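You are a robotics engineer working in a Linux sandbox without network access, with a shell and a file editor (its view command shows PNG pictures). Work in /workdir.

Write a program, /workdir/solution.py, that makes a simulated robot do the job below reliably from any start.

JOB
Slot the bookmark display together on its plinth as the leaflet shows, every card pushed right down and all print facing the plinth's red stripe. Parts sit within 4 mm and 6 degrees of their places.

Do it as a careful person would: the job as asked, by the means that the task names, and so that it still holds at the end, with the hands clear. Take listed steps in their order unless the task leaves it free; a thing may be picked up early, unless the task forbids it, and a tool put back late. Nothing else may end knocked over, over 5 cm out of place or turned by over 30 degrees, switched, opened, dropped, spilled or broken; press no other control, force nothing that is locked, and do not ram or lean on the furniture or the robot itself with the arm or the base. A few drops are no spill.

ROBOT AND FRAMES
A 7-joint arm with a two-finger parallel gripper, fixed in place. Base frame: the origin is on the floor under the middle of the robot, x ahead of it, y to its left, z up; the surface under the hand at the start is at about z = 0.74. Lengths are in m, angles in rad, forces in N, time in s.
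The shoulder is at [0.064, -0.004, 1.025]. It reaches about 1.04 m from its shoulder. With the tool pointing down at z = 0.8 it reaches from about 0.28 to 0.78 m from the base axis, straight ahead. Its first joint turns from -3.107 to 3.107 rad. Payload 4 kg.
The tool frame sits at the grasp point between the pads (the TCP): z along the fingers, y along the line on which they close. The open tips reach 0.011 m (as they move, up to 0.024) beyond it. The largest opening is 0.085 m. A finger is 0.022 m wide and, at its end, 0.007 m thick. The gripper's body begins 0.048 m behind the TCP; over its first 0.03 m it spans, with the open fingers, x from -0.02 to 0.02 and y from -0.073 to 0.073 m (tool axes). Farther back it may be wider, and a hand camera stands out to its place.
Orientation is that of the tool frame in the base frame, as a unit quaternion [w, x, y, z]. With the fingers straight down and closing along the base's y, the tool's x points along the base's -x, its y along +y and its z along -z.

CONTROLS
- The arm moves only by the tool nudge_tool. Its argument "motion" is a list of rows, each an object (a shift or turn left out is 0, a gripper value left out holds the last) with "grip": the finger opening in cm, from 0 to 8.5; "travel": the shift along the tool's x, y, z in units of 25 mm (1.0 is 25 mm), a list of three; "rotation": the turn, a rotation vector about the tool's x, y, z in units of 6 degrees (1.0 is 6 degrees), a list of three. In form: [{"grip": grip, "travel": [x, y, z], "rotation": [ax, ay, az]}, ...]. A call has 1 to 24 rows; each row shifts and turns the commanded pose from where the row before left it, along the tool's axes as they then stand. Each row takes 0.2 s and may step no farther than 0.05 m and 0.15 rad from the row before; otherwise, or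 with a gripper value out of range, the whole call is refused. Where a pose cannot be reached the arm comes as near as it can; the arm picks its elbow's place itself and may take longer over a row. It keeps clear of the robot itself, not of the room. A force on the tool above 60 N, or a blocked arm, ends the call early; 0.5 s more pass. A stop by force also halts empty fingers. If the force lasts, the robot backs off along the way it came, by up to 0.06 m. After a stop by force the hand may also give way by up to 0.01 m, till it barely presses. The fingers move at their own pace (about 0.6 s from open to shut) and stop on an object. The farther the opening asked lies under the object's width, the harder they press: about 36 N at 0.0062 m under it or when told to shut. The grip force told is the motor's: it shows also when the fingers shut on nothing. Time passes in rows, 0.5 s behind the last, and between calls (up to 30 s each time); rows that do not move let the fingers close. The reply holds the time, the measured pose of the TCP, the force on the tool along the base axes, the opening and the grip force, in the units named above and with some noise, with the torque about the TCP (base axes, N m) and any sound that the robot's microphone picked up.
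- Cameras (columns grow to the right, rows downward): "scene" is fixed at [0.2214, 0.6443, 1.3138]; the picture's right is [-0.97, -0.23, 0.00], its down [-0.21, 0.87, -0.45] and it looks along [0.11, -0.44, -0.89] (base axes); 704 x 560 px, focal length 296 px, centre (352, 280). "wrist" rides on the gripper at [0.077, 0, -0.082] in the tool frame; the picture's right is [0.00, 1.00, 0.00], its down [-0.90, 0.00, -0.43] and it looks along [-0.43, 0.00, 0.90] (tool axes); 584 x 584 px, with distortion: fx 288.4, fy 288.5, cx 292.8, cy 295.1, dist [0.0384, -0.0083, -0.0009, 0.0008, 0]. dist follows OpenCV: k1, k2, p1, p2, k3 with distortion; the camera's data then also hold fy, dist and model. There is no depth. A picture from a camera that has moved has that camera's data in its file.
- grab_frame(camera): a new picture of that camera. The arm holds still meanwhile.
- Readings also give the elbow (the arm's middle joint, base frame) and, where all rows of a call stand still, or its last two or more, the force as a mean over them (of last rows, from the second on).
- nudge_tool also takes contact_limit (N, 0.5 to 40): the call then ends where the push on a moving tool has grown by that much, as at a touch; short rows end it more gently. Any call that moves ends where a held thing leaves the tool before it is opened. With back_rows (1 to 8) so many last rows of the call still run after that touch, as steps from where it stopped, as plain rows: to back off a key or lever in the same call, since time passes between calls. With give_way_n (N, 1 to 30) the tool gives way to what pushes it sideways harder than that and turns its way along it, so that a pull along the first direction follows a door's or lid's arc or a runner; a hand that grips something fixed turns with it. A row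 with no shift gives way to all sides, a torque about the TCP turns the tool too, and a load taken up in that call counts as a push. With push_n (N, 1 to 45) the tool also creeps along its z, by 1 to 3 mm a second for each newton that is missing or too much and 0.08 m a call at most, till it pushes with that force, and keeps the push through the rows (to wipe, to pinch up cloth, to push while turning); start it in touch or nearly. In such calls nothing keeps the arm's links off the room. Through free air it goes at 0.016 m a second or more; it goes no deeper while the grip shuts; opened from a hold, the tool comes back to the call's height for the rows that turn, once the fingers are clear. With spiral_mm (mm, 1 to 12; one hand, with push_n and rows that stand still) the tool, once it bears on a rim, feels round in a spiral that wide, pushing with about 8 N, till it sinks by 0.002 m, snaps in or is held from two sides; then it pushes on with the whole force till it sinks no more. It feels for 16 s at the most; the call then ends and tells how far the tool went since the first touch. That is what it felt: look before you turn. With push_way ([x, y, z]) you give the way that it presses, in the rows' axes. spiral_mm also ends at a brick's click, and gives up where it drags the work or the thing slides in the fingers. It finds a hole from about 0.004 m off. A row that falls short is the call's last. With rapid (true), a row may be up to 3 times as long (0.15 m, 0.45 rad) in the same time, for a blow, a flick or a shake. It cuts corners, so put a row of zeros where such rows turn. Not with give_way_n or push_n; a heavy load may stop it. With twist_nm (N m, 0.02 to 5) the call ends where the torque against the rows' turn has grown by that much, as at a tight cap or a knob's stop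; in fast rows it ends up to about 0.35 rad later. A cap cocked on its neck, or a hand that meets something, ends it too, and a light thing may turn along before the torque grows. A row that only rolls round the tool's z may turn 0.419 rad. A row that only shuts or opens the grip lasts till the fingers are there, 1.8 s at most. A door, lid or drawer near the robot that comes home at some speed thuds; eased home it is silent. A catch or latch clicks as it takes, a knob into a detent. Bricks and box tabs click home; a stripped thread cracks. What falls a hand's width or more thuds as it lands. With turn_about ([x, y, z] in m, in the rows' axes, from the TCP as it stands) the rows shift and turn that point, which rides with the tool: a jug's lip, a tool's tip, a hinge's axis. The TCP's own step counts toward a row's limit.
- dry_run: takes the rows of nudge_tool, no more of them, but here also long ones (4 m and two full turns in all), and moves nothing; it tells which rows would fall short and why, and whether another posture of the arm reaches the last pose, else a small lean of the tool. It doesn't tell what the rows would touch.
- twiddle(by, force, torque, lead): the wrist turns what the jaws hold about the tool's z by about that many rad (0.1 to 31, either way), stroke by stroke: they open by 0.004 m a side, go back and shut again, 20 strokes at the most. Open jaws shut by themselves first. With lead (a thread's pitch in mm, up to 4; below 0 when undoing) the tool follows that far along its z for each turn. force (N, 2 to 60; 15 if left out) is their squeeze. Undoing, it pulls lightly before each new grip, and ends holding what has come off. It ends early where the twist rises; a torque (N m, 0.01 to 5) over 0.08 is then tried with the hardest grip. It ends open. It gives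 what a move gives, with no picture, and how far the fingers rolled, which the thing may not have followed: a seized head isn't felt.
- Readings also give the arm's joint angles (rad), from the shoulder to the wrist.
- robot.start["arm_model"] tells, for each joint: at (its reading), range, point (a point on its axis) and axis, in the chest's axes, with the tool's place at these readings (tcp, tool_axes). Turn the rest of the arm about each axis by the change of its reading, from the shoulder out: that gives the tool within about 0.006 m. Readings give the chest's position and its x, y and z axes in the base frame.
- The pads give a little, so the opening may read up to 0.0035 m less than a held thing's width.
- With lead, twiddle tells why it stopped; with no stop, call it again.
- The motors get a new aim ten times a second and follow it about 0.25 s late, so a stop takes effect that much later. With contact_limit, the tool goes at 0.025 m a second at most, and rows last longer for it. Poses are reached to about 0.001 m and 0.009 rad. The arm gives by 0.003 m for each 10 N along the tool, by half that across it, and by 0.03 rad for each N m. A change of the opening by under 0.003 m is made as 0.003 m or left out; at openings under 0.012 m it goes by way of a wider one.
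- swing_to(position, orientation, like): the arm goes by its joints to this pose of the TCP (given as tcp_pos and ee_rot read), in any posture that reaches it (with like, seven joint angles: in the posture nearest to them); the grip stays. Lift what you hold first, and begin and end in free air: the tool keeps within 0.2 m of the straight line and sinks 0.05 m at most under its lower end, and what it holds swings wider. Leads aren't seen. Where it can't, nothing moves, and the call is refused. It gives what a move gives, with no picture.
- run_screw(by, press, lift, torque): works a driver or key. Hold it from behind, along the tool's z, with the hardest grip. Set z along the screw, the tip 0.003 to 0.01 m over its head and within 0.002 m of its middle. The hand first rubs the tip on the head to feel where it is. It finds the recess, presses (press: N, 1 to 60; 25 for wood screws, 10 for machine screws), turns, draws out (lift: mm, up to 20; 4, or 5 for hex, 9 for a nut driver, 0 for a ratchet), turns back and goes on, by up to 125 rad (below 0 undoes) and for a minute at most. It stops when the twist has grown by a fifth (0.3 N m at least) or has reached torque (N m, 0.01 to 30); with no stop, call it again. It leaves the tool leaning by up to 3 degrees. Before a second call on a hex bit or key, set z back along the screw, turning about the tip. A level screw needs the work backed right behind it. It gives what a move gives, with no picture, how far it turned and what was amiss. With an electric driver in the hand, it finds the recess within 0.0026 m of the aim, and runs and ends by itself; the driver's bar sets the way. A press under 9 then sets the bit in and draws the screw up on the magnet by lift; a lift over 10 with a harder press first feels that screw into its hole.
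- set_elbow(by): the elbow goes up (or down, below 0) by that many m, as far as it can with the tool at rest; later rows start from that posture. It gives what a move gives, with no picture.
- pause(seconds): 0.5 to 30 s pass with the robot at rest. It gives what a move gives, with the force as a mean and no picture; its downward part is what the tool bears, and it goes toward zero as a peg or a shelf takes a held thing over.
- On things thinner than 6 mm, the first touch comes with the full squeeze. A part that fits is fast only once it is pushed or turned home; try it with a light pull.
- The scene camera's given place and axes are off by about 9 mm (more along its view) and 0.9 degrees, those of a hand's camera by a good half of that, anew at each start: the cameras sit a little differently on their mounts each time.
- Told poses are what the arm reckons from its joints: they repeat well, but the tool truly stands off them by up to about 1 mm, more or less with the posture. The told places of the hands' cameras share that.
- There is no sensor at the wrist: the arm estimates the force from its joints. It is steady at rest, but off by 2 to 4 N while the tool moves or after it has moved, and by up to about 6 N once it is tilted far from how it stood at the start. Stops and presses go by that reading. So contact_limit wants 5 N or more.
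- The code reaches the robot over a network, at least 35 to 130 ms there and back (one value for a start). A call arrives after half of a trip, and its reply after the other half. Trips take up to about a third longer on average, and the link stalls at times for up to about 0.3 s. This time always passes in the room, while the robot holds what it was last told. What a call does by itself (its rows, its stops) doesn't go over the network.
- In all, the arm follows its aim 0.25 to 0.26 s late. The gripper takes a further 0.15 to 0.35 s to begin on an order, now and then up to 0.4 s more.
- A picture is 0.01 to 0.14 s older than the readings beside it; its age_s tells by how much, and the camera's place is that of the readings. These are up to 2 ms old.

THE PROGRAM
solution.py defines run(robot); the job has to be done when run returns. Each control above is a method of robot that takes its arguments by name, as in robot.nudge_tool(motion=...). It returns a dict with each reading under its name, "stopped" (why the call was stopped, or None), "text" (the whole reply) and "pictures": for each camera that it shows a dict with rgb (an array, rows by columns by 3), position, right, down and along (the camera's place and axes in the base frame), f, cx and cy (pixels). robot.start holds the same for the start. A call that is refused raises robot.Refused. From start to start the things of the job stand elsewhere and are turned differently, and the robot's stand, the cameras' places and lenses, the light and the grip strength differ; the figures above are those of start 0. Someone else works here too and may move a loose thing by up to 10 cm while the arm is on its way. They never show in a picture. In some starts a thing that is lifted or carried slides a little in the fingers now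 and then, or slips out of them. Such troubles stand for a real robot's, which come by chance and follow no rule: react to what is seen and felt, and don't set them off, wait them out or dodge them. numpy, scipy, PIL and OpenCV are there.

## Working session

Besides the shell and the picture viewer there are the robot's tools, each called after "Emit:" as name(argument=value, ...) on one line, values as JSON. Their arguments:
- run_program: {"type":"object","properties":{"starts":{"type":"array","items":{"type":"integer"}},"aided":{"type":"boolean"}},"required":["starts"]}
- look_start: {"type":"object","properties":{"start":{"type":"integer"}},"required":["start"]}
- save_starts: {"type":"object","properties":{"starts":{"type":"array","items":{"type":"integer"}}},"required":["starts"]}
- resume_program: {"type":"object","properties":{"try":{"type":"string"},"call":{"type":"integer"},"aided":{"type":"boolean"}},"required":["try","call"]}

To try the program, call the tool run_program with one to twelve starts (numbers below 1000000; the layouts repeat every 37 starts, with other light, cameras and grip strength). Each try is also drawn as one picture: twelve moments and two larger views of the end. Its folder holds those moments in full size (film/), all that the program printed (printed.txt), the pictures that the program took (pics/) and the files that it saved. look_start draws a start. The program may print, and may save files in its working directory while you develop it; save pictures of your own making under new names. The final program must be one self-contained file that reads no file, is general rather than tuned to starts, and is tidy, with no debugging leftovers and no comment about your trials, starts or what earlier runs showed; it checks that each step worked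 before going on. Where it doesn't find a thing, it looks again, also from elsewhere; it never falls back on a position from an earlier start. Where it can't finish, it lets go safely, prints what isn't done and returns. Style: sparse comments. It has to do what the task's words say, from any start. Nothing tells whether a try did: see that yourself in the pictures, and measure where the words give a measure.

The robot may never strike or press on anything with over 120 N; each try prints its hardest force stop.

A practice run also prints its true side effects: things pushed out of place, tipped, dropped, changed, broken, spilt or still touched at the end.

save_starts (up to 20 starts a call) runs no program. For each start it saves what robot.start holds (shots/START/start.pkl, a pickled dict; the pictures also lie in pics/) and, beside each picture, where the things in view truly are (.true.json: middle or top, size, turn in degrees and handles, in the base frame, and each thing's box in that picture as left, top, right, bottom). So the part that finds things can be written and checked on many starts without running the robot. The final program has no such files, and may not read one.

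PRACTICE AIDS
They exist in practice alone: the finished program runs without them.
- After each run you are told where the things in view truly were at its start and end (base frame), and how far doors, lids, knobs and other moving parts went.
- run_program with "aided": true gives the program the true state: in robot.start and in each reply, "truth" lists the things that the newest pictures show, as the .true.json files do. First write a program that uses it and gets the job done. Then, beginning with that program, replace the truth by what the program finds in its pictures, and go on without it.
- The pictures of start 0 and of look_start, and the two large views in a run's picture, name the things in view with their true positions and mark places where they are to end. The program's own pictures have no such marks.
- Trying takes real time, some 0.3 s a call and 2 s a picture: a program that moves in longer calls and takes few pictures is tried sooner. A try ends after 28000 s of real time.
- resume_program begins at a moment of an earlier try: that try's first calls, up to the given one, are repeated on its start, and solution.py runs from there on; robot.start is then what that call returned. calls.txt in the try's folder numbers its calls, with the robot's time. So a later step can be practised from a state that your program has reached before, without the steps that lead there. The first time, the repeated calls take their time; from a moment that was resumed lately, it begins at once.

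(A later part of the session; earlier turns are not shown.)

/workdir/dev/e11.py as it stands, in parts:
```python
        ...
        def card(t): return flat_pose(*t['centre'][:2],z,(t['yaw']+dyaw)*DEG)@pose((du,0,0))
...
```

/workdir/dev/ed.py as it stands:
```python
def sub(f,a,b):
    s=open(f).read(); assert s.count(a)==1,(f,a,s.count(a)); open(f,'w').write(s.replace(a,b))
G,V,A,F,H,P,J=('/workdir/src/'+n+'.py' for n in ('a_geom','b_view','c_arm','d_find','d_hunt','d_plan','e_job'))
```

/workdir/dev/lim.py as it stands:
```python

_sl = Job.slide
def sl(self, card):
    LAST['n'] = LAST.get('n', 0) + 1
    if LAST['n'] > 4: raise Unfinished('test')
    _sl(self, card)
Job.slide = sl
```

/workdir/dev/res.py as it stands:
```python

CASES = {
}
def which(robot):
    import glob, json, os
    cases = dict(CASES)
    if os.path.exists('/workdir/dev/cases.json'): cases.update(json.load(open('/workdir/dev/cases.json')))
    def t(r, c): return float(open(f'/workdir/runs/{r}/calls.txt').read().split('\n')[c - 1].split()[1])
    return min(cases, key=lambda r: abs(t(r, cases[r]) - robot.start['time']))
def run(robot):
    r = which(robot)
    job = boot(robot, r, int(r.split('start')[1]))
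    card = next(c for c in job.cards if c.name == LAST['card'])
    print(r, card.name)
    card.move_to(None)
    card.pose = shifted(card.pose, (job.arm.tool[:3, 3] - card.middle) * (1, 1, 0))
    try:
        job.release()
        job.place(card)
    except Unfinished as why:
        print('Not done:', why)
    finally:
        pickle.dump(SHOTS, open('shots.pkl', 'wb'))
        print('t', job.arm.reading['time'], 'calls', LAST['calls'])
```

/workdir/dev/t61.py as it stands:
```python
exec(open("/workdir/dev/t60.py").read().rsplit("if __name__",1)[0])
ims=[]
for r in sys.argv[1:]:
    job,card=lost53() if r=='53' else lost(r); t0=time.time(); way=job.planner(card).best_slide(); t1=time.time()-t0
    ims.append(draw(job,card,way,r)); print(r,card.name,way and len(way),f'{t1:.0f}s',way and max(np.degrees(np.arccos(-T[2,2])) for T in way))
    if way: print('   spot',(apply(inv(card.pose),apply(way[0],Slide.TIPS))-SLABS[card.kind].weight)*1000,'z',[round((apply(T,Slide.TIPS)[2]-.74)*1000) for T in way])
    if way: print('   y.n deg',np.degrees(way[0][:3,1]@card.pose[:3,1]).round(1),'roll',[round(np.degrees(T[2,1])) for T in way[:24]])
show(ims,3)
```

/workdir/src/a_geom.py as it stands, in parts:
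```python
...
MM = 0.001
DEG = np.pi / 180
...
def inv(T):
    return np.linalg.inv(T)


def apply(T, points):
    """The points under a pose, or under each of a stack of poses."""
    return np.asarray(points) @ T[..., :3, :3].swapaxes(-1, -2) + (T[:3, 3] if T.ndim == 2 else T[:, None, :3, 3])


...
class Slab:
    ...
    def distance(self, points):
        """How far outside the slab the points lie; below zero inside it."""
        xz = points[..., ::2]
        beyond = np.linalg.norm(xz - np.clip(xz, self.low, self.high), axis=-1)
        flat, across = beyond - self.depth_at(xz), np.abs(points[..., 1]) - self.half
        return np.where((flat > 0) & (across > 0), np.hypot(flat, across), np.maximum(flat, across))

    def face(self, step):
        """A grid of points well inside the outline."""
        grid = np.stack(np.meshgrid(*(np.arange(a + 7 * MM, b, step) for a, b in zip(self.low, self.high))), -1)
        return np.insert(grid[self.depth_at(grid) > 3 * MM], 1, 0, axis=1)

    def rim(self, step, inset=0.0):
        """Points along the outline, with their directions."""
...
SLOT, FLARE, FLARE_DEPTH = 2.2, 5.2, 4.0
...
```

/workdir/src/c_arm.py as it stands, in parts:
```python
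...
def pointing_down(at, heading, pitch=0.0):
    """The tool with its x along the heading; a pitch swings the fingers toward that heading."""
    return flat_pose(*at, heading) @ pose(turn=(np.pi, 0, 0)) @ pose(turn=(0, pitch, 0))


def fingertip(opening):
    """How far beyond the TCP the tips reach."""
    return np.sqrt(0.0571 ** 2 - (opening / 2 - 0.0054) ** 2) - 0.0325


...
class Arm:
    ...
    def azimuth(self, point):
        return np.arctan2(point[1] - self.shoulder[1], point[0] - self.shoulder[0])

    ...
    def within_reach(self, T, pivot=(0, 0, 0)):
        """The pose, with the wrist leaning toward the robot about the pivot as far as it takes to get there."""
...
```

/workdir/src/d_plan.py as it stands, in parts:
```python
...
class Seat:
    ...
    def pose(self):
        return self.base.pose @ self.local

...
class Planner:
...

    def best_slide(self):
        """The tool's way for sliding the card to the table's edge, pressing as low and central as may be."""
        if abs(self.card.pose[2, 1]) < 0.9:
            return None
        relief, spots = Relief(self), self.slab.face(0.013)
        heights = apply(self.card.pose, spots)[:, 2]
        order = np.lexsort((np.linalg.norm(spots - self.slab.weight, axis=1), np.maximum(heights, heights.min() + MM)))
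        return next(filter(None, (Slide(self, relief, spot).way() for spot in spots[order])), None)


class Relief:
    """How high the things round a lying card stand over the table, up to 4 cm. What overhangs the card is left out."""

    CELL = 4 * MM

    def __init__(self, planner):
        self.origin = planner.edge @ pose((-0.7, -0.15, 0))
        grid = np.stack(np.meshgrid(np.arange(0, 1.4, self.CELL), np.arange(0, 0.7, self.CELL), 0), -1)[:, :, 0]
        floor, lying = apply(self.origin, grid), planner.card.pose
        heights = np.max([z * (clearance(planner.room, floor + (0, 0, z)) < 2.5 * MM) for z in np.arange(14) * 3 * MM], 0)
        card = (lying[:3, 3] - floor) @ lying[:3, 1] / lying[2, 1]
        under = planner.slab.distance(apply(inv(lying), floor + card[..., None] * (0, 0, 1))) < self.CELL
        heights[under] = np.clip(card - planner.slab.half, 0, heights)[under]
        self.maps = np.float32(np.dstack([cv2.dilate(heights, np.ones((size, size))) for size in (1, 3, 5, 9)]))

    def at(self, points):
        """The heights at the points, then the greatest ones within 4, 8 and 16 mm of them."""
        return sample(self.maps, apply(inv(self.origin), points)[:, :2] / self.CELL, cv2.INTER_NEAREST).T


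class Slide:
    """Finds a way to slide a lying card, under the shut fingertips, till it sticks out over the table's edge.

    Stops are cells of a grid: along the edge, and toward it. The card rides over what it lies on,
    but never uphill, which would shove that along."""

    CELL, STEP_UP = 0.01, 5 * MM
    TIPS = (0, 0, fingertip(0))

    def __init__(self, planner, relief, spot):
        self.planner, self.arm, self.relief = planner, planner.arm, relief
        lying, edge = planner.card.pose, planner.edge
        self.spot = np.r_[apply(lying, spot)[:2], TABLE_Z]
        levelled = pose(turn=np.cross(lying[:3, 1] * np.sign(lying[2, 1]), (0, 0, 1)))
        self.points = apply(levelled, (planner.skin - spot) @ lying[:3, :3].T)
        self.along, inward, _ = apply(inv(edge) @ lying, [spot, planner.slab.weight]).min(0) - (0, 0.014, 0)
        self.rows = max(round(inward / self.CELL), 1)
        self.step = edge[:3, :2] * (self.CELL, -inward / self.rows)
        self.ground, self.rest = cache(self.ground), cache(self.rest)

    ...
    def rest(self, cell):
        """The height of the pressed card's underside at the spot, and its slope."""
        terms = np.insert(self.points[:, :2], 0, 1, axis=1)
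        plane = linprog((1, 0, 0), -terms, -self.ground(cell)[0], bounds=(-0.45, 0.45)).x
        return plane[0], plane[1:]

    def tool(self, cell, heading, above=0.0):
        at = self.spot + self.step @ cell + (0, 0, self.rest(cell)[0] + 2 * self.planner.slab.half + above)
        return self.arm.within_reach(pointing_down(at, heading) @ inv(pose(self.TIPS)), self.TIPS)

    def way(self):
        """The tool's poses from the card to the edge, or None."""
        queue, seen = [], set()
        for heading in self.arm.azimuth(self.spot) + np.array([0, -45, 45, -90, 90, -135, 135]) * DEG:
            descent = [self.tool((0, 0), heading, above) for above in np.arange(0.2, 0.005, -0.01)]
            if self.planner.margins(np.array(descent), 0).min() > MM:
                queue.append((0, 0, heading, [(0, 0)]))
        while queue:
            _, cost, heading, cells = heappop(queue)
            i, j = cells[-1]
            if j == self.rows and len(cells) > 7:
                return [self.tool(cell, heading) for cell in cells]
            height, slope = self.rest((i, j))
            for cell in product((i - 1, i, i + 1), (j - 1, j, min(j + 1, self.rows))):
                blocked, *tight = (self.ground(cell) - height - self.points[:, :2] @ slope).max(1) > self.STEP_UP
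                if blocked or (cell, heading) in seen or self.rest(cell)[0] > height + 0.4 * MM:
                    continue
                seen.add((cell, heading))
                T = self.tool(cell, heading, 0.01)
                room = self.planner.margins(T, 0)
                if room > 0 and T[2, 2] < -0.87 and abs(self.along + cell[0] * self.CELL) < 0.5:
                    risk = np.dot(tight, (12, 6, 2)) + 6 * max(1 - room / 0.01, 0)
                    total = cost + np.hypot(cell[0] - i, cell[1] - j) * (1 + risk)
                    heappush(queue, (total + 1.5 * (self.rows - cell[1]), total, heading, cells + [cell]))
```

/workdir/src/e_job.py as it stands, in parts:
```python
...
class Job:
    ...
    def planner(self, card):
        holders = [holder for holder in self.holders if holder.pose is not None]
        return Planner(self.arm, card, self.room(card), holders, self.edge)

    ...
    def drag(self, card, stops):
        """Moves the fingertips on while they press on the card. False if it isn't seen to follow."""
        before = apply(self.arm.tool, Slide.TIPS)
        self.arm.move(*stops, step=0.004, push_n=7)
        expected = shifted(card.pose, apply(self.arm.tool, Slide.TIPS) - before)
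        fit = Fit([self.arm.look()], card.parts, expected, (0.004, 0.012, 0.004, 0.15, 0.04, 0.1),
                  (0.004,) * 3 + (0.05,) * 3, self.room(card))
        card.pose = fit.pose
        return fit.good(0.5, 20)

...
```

```bash
cd /workdir; python3 - <<'EOF'
exec(open('/workdir/dev/ed.py').read())
s=open(P).read()
a=s.index("    def best_slide(self):"); b=s.index("class Relief:")
s=s[:a]+'''    def best_slide(self):
        """The tool's way for sliding the card toward the table's edge, from as near its middle as may be."""
        slab, slope = self.slab, np.linalg.norm(self.card.pose[:2, 1])
        if slope > 0.45:
            return None
        relief, beside = Relief(self), slab.rim(0.01)[0] + (SLOT * MM, 0, 0)
        slots = beside[(slab.distance(beside) > MM) & (slab.distance(beside + (3.5 * MM, 0, 0)) < 0)]
        for spots, hook in ((slots if slope > 0.025 else [], 12 * DEG), (slab.face(0.013), 0)):
            for spot in sorted(spots, key=lambda spot: np.linalg.norm(spot - slab.weight)):
                if way := Slide(self, relief, spot, hook).way():
                    return way


'''+s[b:]
open(P,'w').write(s)
sub(P,'''    but never uphill, which would shove that along."""''','''    but never uphill, which would shove that along. With a hook, the hand leans by that angle so that
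    a corner of the fingertips sits in a slot, and the way ends once the card is down on the table."""''')
sub(P,'''    TIPS = (0, 0, fingertip(0))

    def __init__(self, planner, relief, spot):
        self.planner, self.arm, self.relief = planner, planner.arm, relief
''','''
    def __init__(self, planner, relief, spot, hook):
        self.planner, self.arm, self.relief, self.hook = planner, planner.arm, relief, hook
''')
sub(P,'''    def tool(self, cell, heading, above=0.0):''','''    def tool(self, cell, stance, above=0.0):''')
sub(P,'''        return self.arm.within_reach(pointing_down(at, heading) @ inv(pose(self.TIPS)), self.TIPS)
''','''        T = pointing_down(at, stance[0]) @ pose(turn=(*stance[1:], 0))
        tip = -np.sign(T[2, :3].round(6)) * (0.011, 0.007, fingertip(0))
        return self.arm.within_reach(T @ inv(pose(tip)), tip)
''')
sub(P,'''        for heading in self.arm.azimuth(self.spot) + np.array([0, -45, 45, -90, 90, -135, 135]) * DEG:
''','''        headings = self.arm.azimuth(self.spot) + np.arange(-135, 136, 45) * DEG
        for stance in product(headings, {-self.hook, self.hook}, {-self.hook, self.hook}):
''')
s=open(P).read(); a=s.index("        for stance in product(headings")+40
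s=s[:a]+s[a:].replace("heading","stance")
open(P,'w').write(s)
sub(P,'''                return [self.tool(cell, stance) for cell in cells]
''','''                propped = sum(self.rest(cell)[0] > 0.1 * MM for cell in cells)
                return [self.tool(cell, stance) for cell in (cells[:propped + 2] if self.hook else cells)]
''')
sub(P,'''        """The tool's poses from the card to the edge, or None."""''','''        """The tool's poses along the way, or None."""''')
sub(J,"before = apply(self.arm.tool, Slide.TIPS)","before = self.arm.tool")
sub(J,"apply(self.arm.tool, Slide.TIPS) - before)","apply(self.arm.tool - before, (0, 0, fingertip(0))))")
sub(J,"push_n=7","push_n=10")
EOF
sed -i 's/Slide.TIPS/(0,0,fingertip(0))/g' dev/t61.py dev/sl2.py; sed -n '/def tool(self, cell/,$p' src/d_plan.py; python3 dev/t61.py 53 049_start0 049_start8 052_start2 052_start5 052_start13 | grep -v y.n | cut -c1-110; ./mk dev/xlib.py dev/sl3.py dev/res.py dev/lim.py
```

```text
    def tool(self, cell, stance, above=0.0):
        at = self.spot + self.step @ cell + (0, 0, self.rest(cell)[0] + 2 * self.planner.slab.half + above)
        T = pointing_down(at, stance[0]) @ pose(turn=(*stance[1:], 0))
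        tip = -np.sign(T[2, :3].round(6)) * (0.011, 0.007, fingertip(0))
        return self.arm.within_reach(T @ inv(pose(tip)), tip)

    def way(self):
        """The tool's poses along the way, or None."""
        queue, seen = [], set()
        headings = self.arm.azimuth(self.spot) + np.arange(-135, 136, 45) * DEG
        for stance in product(headings, {-self.hook, self.hook}, {-self.hook, self.hook}):
            descent = [self.tool((0, 0), stance, above) for above in np.arange(0.2, 0.005, -0.01)]
            if self.planner.margins(np.array(descent), 0).min() > MM:
                queue.append((0, 0, stance, [(0, 0)]))
        while queue:
            _, cost, stance, cells = heappop(queue)
            i, j = cells[-1]
            if j == self.rows and len(cells) > 7:
                propped = sum(self.rest(cell)[0] > 0.1 * MM for cell in cells)
                return [self.tool(cell, stance) for cell in (cells[:propped + 2] if self.hook else cells)]
            height, slope = self.rest((i, j))
            for cell in product((i - 1, i, i + 1), (j - 1, j, min(j + 1, self.rows))):
                blocked, *tight = (self.ground(cell) - height - self.points[:, :2] @ slope).max(1) > self.STEP_UP
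                if blocked or (cell, stance) in seen or self.rest(cell)[0] > height + 0.4 * MM:
                    continue
                seen.add((cell, stance))
                T = self.tool(cell, stance, 0.01)
                room = self.planner.margins(T, 0)
                if room > 0 and T[2, 2] < -0.87 and abs(self.along + cell[0] * self.CELL) < 0.5:
                    risk = np.dot(tight, (12, 6, 2)) + 6 * max(1 - room / 0.01, 0)
                    total = cost + np.hypot(cell[0] - i, cell[1] - j) * (1 + risk)
                    heappush(queue, (total + 1.5 * (self.rows - cell[1]), total, stance, cells + [cell]))
53 side card 1 28 8s 0.0
   spot [ -4.65   1.83 -29.29] z [16, 16, 16, 16, 16, 16, 16, 16, 16, 16, 16, 16, 16, 15, 14, 13, 12, 12, 11, 
049_start0 side card 1 29 4s 16.970562748477175
   spot [-7.87  5.36  4.54] z [20, 20, 20, 20, 20, 20, 20, 20, 20, 20, 20, 20, 20, 20, 20, 20, 20, 20, 19, 17,
049_start8 yellow tier 4 7s 16.970562748477175
   spot [ 3.19 -4.44 -5.68] z [10, 10, 7, 7]
052_start2 red tier 3 2s 16.970562748477153
   spot [-5.82  5.7  26.92] z [10, 8, 8]
052_start5 divider 49 3s 8.000000000000027
   spot [-0.06 -2.55  6.48] z [4, 4, 4, 4, 4, 4, 4, 4, 4, 4, 4, 4, 4, 4, 4, 4, 4, 4, 4, 4, 4, 4, 4, 4, 4, 4, 4
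052_start13 header 4 14s 21.767889902206566
   spot [-52.51   3.42 -62.6 ] z [5, 5, 4, 4]
```

Emit:
resume_program(try="065_start8", call=85, aided=true)

```text
start 8: the program ran to its end; ended at 1284 s after 469 calls; force stops 0; side effects: none; picture: runs/070_start8/film.png
truly, at the start (base frame, m): display plinth middle [0.372, 0.45, 0.746], turned -134.0 degrees; yellow tier card middle [0.532, 0.213, 0.781], turned -29.0 degrees; orange tier card middle [0.555, 0.255, 0.793], turned -29.0 degrees; red tier card middle [0.578, 0.297, 0.804], turned -29.0 degrees; header card middle [0.601, 0.339, 0.818], turned -29.0 degrees; side card middle [0.265, 0.567, 0.809], turned -51.0 degrees; side card middle [0.195, 0.652, 0.809], turned -51.0 degrees; divider card middle [0.222, 0.603, 0.813], turned -51.0 degrees
truly, at the end (base frame, m): display plinth middle [0.371, 0.447, 0.746], turned -130.0 degrees; yellow tier card middle [0.335, 0.479, 0.787], turned -130.0 degrees; orange tier card middle [0.556, 0.249, 0.793], turned -29.0 degrees; red tier card middle [0.579, 0.291, 0.804], turned -29.0 degrees; header card middle [0.603, 0.333, 0.818], turned -29.0 degrees; side card middle [0.331, 0.4, 0.804], turned -130.0 degrees; side card middle [0.411, 0.495, 0.804], turned -130.0 degrees; divider card middle [0.205, 0.645, 0.813], turned -64.0 degrees; grooved card holder middle [0.214, 0.649, 0.753], turned 26.0 degrees; bookmark display leaflet middle [0.559, 0.684, 0.873], turned -35.0 degrees; grooved card holder middle [0.567, 0.27, 0.753], turned -29.0 degrees
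ue yellow tier calls 23-35 45s base None 
  refused swing_to ['look_round', 'seek'] it found no way there; nothing moved
  refused swing_to ['look_round', 'seek'] it found no way there; nothing moved
  stop ['look_round', 'seek', 'place'] None call 43
  seek yellow tier calls 35-54 45s base None true[-0.4 -0.2 -0.8] yaw 0.0 tilt 89/90
  plan none 4s
0.91/242 0.91/239 0.86/235 0.87/224 0.87/223 0.87/232 0.90/235 0.93/239 0.92/239 0.93/237 0.92/235 0.90/235 0.91/231 0.90/231 0.91/231 0.90/231 0.90/229 0.86/228   slide yellow tier calls 54-96 95s base None 
  rescue yellow tier calls 54-96 95s base None 
  seek yellow tier calls 96-111 39s base None true[-1.  -0.8 -0.2] yaw 0.4 tilt 90/90
  plan cost 3.4 open 0.028 pitch 33 at [-39.3  -9.3   1.2] 11s
  refused swing_to ['stand', 'rescue'] it found no way there; nothing moved
  stand yellow tier calls 121-137 24s base None 
  rescue yellow tier calls 111-137 76s base None 
  seek yellow tier calls 137-152 34s base None true[-0.7 -0.5 -0.3] yaw 162.6 tilt 90/90
  plan cost 0.0 open 0.013 pitch 0 at [-72.6   0.   39.7] 16s
  stand yellow tier calls 162-174 13s base None 
  rescue yellow tier calls 152-174 59s base None 
  seek yellow tier calls 174-189 34s base None true[-0.4 -0.2 -0.7] yaw 120.7 tilt 90/90
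  plan cost 0.0 open 0.013 pitch 0 at [-72.6   0.   39.7] 13s
  feel yellow tier
  no press yellow tier call 216
  feel yellow tier
  no press yellow tier call 230
  feel yellow tier
  no press yellow tier call 244
  feel yellow tier
  no press yellow tier call 258
  feel yellow tier
  no press yellow tier call 272
  feel yellow tier
  no press yellow tier call 286
  no insert yellow tier call 286
  stand yellow tier calls 199-289 165s base None 
  rescue yellow tier calls 189-289 212s base None 
  seek yellow tier calls 289-304 34s base None true[-0.7 -0.6 -0.5] yaw -0.3 tilt 83/83
  plan cost 8.5 open 0.038 pitch 52 at [ 20.  -10.2  60.7] 11s
  feel yellow tier
  stand yellow tier calls 314-333 26s base 2 
  rescue yellow tier calls 304-333 78s base 2 
  feel yellow tier
  no press yellow tier call 359
  feel yellow tier
  no press yellow tier call 373
  feel yellow tier
  no press yellow tier call 387
  no seated yellow tier call 400
  seek yellow tier calls 400-415 36s base None true[0.8 0.8 0.9] yaw 0.4 tilt 13/13
  plan cost 0.7 open 0.013 pitch 0 at [-20.    0.   73.6] 11s
  feel yellow tier
  stand yellow tier calls 425-441 28s base 2 
  rescue yellow tier calls 415-441 79s base 2 
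t 1284.0 calls 466
```

```bash
cd /workdir; ls; wc -l src/*.py; ls runs | tail -20; cat runs/070_start8/log.txt | head -150
```

```text
dev
mk
mont.py
pics
runs
shots
solution.py
src
start0
tab.py
truth.pkl
v
  229 src/a_geom.py
  212 src/b_view.py
  213 src/c_arm.py
  156 src/d_find.py
  102 src/d_hunt.py
  256 src/d_plan.py
  520 src/e_job.py
 1688 total
054_start50
054_start51
054_start52
054_start53
055_start53
056_start53
057_start53
058_start53
059_start53
060_start53
061_start53
062_start53
063_start5
064_start13
065_start8
066_start8
067_start8
068_start8
069_start8
070_start8
===== yellow tier
-- seek
    swing like [1.05, 0.56, -0.0, 1.17, 0.35, 1.48, 1.36] got [1.06, 0.56, 0.02, 1.17, 0.33, 1.48, 1.37]
[0] look_round<seek<place t=168.6 call=5
    swing like [0.71, 0.98, -0.0, 0.31, 0.0, 1.97, 0.0] got [0.71, 0.98, 0.03, 0.3, -0.02, 1.98, 0.01]
[1] look_round<seek<place t=173.3 call=7
    swing like [0.36, 0.56, -0.0, 1.17, -0.35, 1.48, -1.36] got [0.36, 0.56, 0.0, 1.17, -0.34, 1.48, -1.36]
[2] look_round<seek<place t=178.0 call=9
    swing like [1.27, 0.51, -0.0, 1.31, 0.51, 1.47, -1.88] got [1.28, 0.51, 0.02, 1.3, 0.5, 1.47, -1.87]
[3] crossview<wide_views<seek t=181.3 call=11
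    swing like [0.53, -0.49, -0.0, 2.36, 0.0, 0.66, 0.0] got [0.53, -0.49, 0.01, 2.36, 0.0, 0.66, 0.0]
[4] overview<wide_views<seek t=187.6 call=13
    swing like [1.4, -0.49, -0.0, 2.36, 0.0, 0.66, 0.0] got [1.36, -0.49, -0.01, 2.36, -0.04, 0.66, 0.05]
[5] overview<wide_views<seek t=190.6 call=15
    swing like [0.66, 0.51, -0.0, 1.31, -0.51, 1.47, 1.88] got [0.67, 0.51, 0.02, 1.31, -0.52, 1.48, 1.88]
[6] crossview<wide_views<seek t=196.7 call=17
    fit plinth 4 0.91 6569 [-0.2 -0.2 -0.4 -0.   0.  -0.1] true[ 1.6 -0.   0.4] yaw -0.4 tilt 0/0
    fit groove 4 0.94 1707 [-0.3  0.2 -1.3 -0.  -0.   0.1] 
    fit groove 7 0.85 5799 [ 0.  -0.1 -1.   0.   0.  -0.1] 
    fit leaflet 1 0.94 1141 [-0.3 -1.2  1.2 -0.  -0.  -0. ] 
  take_stock -> None
    fit yellow 1 0.93 1467 [-0.8  0.6 -0.4 -3.5  0.2  0. ] true[-0.7  0.6 -0.2] yaw 0.3 tilt 95/95
    fit yellow 1 0.85 1465 [-0.5 10.6  0.4 -2.7  0.4  7. ] true[-0.8  1.8 -0.1] yaw 0.3 tilt 95/95
    fit yellow 1 0.72 1478 [-1.1 16.5  2.6  6.  -0.7  7.6] true[-0.9  4.3  0.2] yaw 0.3 tilt 99/95
    fit yellow 1 0.83 1397 [ -0.8  -1.7  -1.5 -19.4   2.2  -0.1] true[-0.8  0.7 -0. ] yaw 0.3 tilt 94/95
    fit yellow 1 0.15 395 [-7.5 -0.3 -7.8 -2.7 -2.6 -0.1] true[-125.2  408.7   -2.4] yaw 141.9 tilt 4/95
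    fit yellow 1 0.15 395 [-7.5 -0.3 -7.8 -2.7 -2.6 -0.1] true[-125.2  408.7   -2.4] yaw 141.9 tilt 4/95
    fit yellow 1 0.28 1108 [ 6.1  0.7  2.3  0.4 -1.4 -0.1] true[-84.6 190.6 -37.2] yaw 30.1 tilt 1/95
    swing like [1.0, 0.93, -0.0, 0.47, 0.35, 1.78, 1.51] got [1.01, 0.93, 0.03, 0.48, 0.33, 1.77, 1.51]
[7] look_round<seek<place t=227.9 call=19
    swing like [0.7, 1.0, -0.0, 0.3, -0.0, 1.57, 0.0] got [0.71, 1.0, 0.05, 0.3, -0.04, 1.56, 0.01]
[8] look_round<seek<place t=233.1 call=21
    swing like [0.39, 0.93, -0.0, 0.47, -0.35, 1.78, -1.51] got [0.39, 0.92, 0.0, 0.49, -0.35, 1.76, -1.5]
[9] look_round<seek<place t=238.2 call=23
    fit yellow 1 0.93 1625 [-0.1  1.8 -0.5 -0.5  0.   0.3] true[-1.1  0.4 -0.1] yaw 0.3 tilt 95/95
    fit yellow 1 0.50 1550 [ 3.4  6.3  1.2  3.7 -0.8 -1.4] true[-0.9  9.9 -0. ] yaw 0.9 tilt 115/95
    fit yellow 1 0.85 1602 [ 1.  13.9  2.6  5.7 -1.8  5.6] true[-1.1  2.  -0.1] yaw 0.3 tilt 98/95
    fit yellow 1 0.68 1549 [-1.3  7.4 -1.8 -3.3  1.5  6.9] true[-2.2  4.5 -0.6] yaw -0.6 tilt 95/95
    fit yellow 1 0.93 1625 [ 0.4  0.2 -0.1  0.  -0.   0.1] true[-1.1  0.4 -0.1] yaw 0.3 tilt 95/95
    fit yellow 1 0.17 407 [-7.5  0.3 -6.8 -2.8 -2.4 -0.4] true[-127.3  407.6   -3.2] yaw 142.2 tilt 4/95
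    fit yellow 1 0.17 407 [-7.5  0.3 -6.8 -2.8 -2.4 -0.4] true[-127.3  407.6   -3.2] yaw 142.2 tilt 4/95
-- rescue
  plan none 3s
-- slide
    swing like [0.8, 1.07, -0.0, 0.28, 0.21, 1.86, -1.62] got [0.8, 1.07, 0.02, 0.29, 0.19, 1.86, -1.62]
[10] drag<drag<slide t=275.0 call=29
    fit yellow 1 0.96 167 [-5.9  3.2 -1.3  5.2  0.6 -0.1] true[-0.6 -0.2  1.1] yaw -0.1 tilt 90/90
[11] drag<drag<slide t=278.2 call=31
    fit yellow 1 0.93 167 [-0.5  0.2  0.4  0.2  0.3  0.2] true[-0.9 -0.4 -0. ] yaw 0.2 tilt 89/90
[12] drag<drag<slide t=280.6 call=33
    fit yellow 1 0.95 223 [ 0.  -0.  -0.1  0.4 -0.2  0.2] true[-0.4 -0.2  0.5] yaw -0.1 tilt 89/90
-- seek
    swing like [0.91, 1.02, -0.0, 0.29, 0.37, 1.76, 1.52] got [0.91, 1.03, -0.04, 0.26, 0.41, 1.77, 1.52]
[13] look_round<seek<place t=294.6 call=38
  refused swing_to ['look_round', 'seek'] it found no way there; nothing moved
{'position': [0.7047590938404992, 0.46164577596240963, 1.04], 'orientation': [np.float64(-0.05176468568095078), np.float64(0.9383856034959166), np.float64(0.30125272562699534), np.float64(0.16124413716555142)], 'like': [0.621279381341606, 1.1378893386113988, -0.0, 0.03491, 7.985050921127879e-17, 1.6300245791303454, 0.0]}
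    swing like [0.85, 1.05, -0.03, 0.22, 0.33, 1.74, 1.21] got [0.85, 1.0, -0.05, 0.32, 0.34, 1.68, 1.18]
    swing like [0.79, 1.07, -0.02, 0.17, 0.24, 1.72, 0.91] got [0.78, 1.0, -0.14, 0.3, 0.35, 1.63, 0.87]
    swing like [0.74, 1.09, -0.01, 0.12, 0.16, 1.69, 0.61] got [0.72, 1.01, -0.14, 0.28, 0.28, 1.58, 0.57]
    swing like [0.68, 1.12, -0.01, 0.08, 0.08, 1.66, 0.3] got [0.67, 1.0, -0.07, 0.32, 0.14, 1.49, 0.28]
  refused swing_to ['look_round', 'seek'] it found no way there; nothing moved
{'position': [0.7047590938404992, 0.46164577596240963, 1.04], 'orientation': [np.float64(-0.05176468568095078), np.float64(0.9383856034959166), np.float64(0.30125272562699534), np.float64(0.16124413716555142)], 'like': [0.621279381341606, 1.1378893386113988, -0.0, 0.03491, 7.985050921127879e-17, 1.6300245791303454, 0.0]}
    nudge_tool 10 None tcp [0.7014, 0.4612, 1.0393] F [-0.1, -0.8, 0.0] o 0.014 STOP None ['joint angles: [0.63, 1.133, -0.028, 0.04, 0.051, 1.573, 0.016]', 'out of reach, approached as far as the arm can: row 10 (row 10: joint 4 at its end (1 is at the shoulder); short by 0.004 m and 0.052 rad)']
[14] look_round<seek<place t=304.2 call=44
    swing like [0.33, 1.02, -0.0, 0.29, -0.37, 1.76, -1.52] got [0.33, 1.02, -0.0, 0.29, -0.36, 1.75, -1.51]
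[15] look_round<seek<place t=309.5 call=46
    swing like [1.27, 0.51, -0.0, 1.3, 0.51, 1.47, -1.88] got [1.28, 0.51, 0.02, 1.31, 0.5, 1.47, -1.87]
[16] crossview<wide_views<seek t=312.9 call=48
    swing like [0.53, -0.49, -0.0, 2.36, 0.0, 0.66, 0.0] got [0.52, -0.49, 0.0, 2.36, -0.0, 0.67, 0.01]
[17] overview<wide_views<seek t=319.1 call=50
    swing like [1.4, -0.49, -0.0, 2.36, 0.0, 0.66, 0.0] got [1.36, -0.49, -0.01, 2.36, -0.03, 0.66, 0.04]
[18] overview<wide_views<seek t=322.1 call=52
    swing like [0.66, 0.51, -0.0, 1.3, -0.51, 1.47, 1.88] got [0.65, 0.51, 0.0, 1.3, -0.51, 1.47, 1.88]
[19] crossview<wide_views<seek t=328.3 call=54
    fit plinth 4 0.88 4983 [-0.  -0.2 -0.3 -0.   0.   0.1] true[1.6 0.2 0.3] yaw -0.4 tilt 0/0
    fit groove 4 0.94 1846 [ 0.   0.2 -1.  -0.  -0.   0. ] 
    fit groove 7 0.84 5167 [ 0.7 -0.  -0.7  0.  -0.  -0.2] 
    fit leaflet 1 0.76 1552 [ 0.3  0.7  0.9 -0.   0.  -0.1] 
  take_stock -> None
    fit yellow 1 0.95 1208 [-0.2  3.6 -0.3  4.1 -0.4 -0.2] true[-0.4 -0.2 -0.8] yaw 0.1 tilt 89/90
    fit yellow 1 0.95 1208 [ -1.3  -0.6  -2.3 -13.7   1.8   0.5] true[-0.4 -0.2 -0.7] yaw 0.0 tilt 89/90
    fit yellow 1 0.94 1218 [-2.2  6.4  1.5  0.4  1.2 -5.7] true[-0.4 -0.2 -0.7] yaw 0.0 tilt 89/90
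    fit yellow 1 0.64 1257 [-0.3  6.5 -0.8 -2.6  0.3  5. ] true[-1.1  6.3 -1.4] yaw -0.5 tilt 91/90
    fit yellow 1 0.95 1209 [-0.1 -0.3  0.2 -0.3  0.1 -0.2] true[-0.4 -0.2 -0.8] yaw 0.0 tilt 89/90
    fit yellow 1 0.29 936 [ 5.6  4.1 -4.2 -2.4  0.7  0.8] true[  1.6 239.1 -24.3] yaw 28.4 tilt 3/90
    fit yellow 1 0.29 936 [ 5.6  4.1 -4.2 -2.4  0.7  0.8] true[  1.6 239.1 -24.3] yaw 28.4 tilt 3/90
-- rescue
  plan none 4s
-- slide
    swing like [0.61, 1.05, -0.0, 0.32, 0.0, 1.57, -1.57] got [0.61, 1.06, 0.04, 0.31, -0.04, 1.58, -1.56]
[20] drag<drag<slide t=374.6 call=60
    fit yellow 1 0.91 242 [-2.  -0.6 -0.4 -0.  -0.2  0.2] true[-0.7 -0.4  0.5] yaw -0.2 tilt 89/90
[21] drag<drag<slide t=377.2 call=62
    fit yellow 1 0.91 239 [-0.9  0.4  0.   0.   0.   0.1] true[-1.2 -0.4  0.4] yaw -0.2 tilt 89/90
[22] drag<drag<slide t=380.0 call=64
    fit yellow 1 0.86 235 [-0.3  0.2  0.7 -0.1 -0.1 -0.1] true[-0.4 -0.4  0.7] yaw -0.2 tilt 89/90
[23] drag<drag<slide t=382.8 call=66
    fit yellow 1 0.87 224 [-0.6  0.1  0.3  0.   0.3  0.1] true[-1.1 -0.2  0.7] yaw 0.1 tilt 89/90
[24] drag<drag<slide t=385.8 call=68
    fit yellow 1 0.87 223 [-0.1  0.2  0.5 -0.  -0.2 -0. ] true[-0.3 -0.4  0.8] yaw -0.1 tilt 89/90
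[25] drag<drag<slide t=389.1 call=70
    fit yellow 1 0.87 232 [0.1 0.  1.1 0.1 0.2 0. ] true[-0.9 -0.4  1. ] yaw 0.1 tilt 89/90
[26] drag<drag<slide t=392.1 call=72
    fit yellow 1 0.90 235 [ 0.3 -0.4  0.2  0.  -0.3  0. ] true[-0.8 -0.3  0.2] yaw -0.2 tilt 89/90
[27] drag<drag<slide t=394.7 call=74
    fit yellow 1 0.93 239 [ 0.2 -0.3  0.5  0.  -0.1 -0. ] true[-0.2 -0.4  0.9] yaw -0.4 tilt 89/90
[28] drag<drag<slide t=397.7 call=76
    fit yellow 1 0.92 239 [ 0.7 -0.2  1.4  0.   0.1  0. ] true[-0.5 -0.5  0.1] yaw -0.3 tilt 89/90
[29] drag<drag<slide t=400.5 call=78
    fit yellow 1 0.93 237 [ 0.9  0.   1.1 -0.  -0.  -0.1] true[-0.8 -0.3  0.5] yaw -0.3 tilt 89/90
[30] drag<drag<slide t=403.0 call=80
    fit yellow 1 0.92 235 [ 0.8  0.1  1.3 -0.1  0.2  0. ] true[-1.  -0.6  0.8] yaw -0.1 tilt 89/90
[31] drag<drag<slide t=405.8 call=82
    fit yellow 1 0.90 235 [ 0.9  0.   0.4  0.  -0.1  0. ] true[-1.  -0.6  0.9] yaw -0.2 tilt 89/90
[32] drag<drag<slide t=408.5 call=84
    fit yellow 1 0.91 231 [ 1.4 -0.1  1.3  0.   0.1  0. ] true[-0.5 -0.4  0.3] yaw -0.1 tilt 89/90
[33] drag<drag<slide t=411.1 call=86
    fit yellow 1 0.90 231 [ 0.2  0.1 -0.  -0.   0.2 -0. ] true[-0.6 -0.5  0.5] yaw 0.1 tilt 89/90
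[34] drag<drag<slide t=413.7 call=88
    fit yellow 1 0.91 231 [ 0.7 -0.4  0.8 -0.   0.1 -0. ] true[-0.8 -0.3  0.5] yaw 0.1 tilt 89/90
[35] drag<drag<slide t=416.3 call=90
    fit yellow 1 0.90 231 [ 0.4  0.4  0.6 -0.   0.   0. ] true[-0.5 -0.4  0.7] yaw 0.2 tilt 89/90
[36] drag<drag<slide t=418.8 call=92
    fit yellow 1 0.90 229 [ 1.7 -0.1  0.8 -0.1  0.  -0.1] true[-1.1 -0.6  0.2] yaw 0.2 tilt 89/90
[37] drag<drag<slide t=420.8 call=94
    fit yellow 1 0.86 228 [ 0.  -0.1  0.1  0.   0.   0. ] true[-1.  -0.5  0.6] yaw 0.2 tilt 89/90
-- seek
    swing like [0.42, 0.55, -0.0, 1.19, 0.34, 1.48, 1.32] got [0.42, 0.55, 0.0, 1.19, 0.35, 1.48, 1.32]
[38] look_round<seek<place t=432.3 call=99
    swing like [0.04, 0.99, -0.0, 0.28, 0.0, 1.97, 0.0] got [0.04, 0.98, 0.04, 0.3, -0.04, 1.96, 0.01]
[39] look_round<seek<place t=437.0 call=101
    swing like [-0.34, 0.55, -0.0, 1.19, -0.34, 1.48, -1.32] got [-0.32, 0.55, 0.03, 1.19, -0.36, 1.48, -1.31]
[40] look_round<seek<place t=441.6 call=103
    swing like [1.27, 0.51, -0.0, 1.3, 0.51, 1.47, -1.88] got [1.28, 0.51, 0.01, 1.3, 0.51, 1.47, -1.87]
[41] crossview<wide_views<seek t=446.5 call=105
    swing like [0.53, -0.49, -0.0, 2.36, 0.0, 0.66, 0.0] got [0.52, -0.49, 0.0, 2.36, 0.0, 0.66, 0.0]
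[42] overview<wide_views<seek t=452.7 call=107
    swing like [1.4, -0.49, -0.0, 2.36, 0.0, 0.66, 0.0] got [1.37, -0.49, -0.01, 2.36, -0.03, 0.66, 0.04]
[43] overview<wide_views<seek t=455.7 call=109
    swing like [0.66, 0.51, -0.0, 1.3, -0.51, 1.47, 1.88] got [0.66, 0.51, 0.0, 1.3, -0.51, 1.47, 1.88]
[44] crossview<wide_views<seek t=461.9 call=111
    fit plinth 4 0.86 4801 [-0.1 -0.2 -0.7 -0.   0.  -0. ] true[1.6 0.3 0.7] yaw -0.4 tilt 0/0
    fit groove 4 0.92 1707 [-0.3 -0.  -1.  -0.  -0.  -0.1] 
    fit groove 7 0.85 4063 [ 0.2 -0.2 -0.6  0.  -0.  -0.2] 
    fit leaflet 1 1.00 673 [-0.1 -0.2  0.4 -0.  -0.   0.1] 
  take_stock -> None
    fit yellow 1 0.92 1787 [ 0.   1.9 -0.1 -1.4 -0.   0.1] true[-1.  -0.8 -0.2] yaw 0.4 tilt 90/90
    fit yellow 1 0.59 1749 [-0.2  9.7 -1.5  6.9 -0.7 -0.1] true[-0.7  6.6  0.3] yaw 0.4 tilt 103/90
    fit yellow 1 0.69 1768 [ 3.   8.5 -3.5 -1.  -3.4 -6.8] true[-1.2  2.2 -1.2] yaw 1.4 tilt 91/90
    fit yellow 1 0.53 1731 [ 2.2  0.2 -2.  -2.3  1.6 -0.8] true[-19.1  -1.2  -0. ] yaw 0.3 tilt 90/90
```

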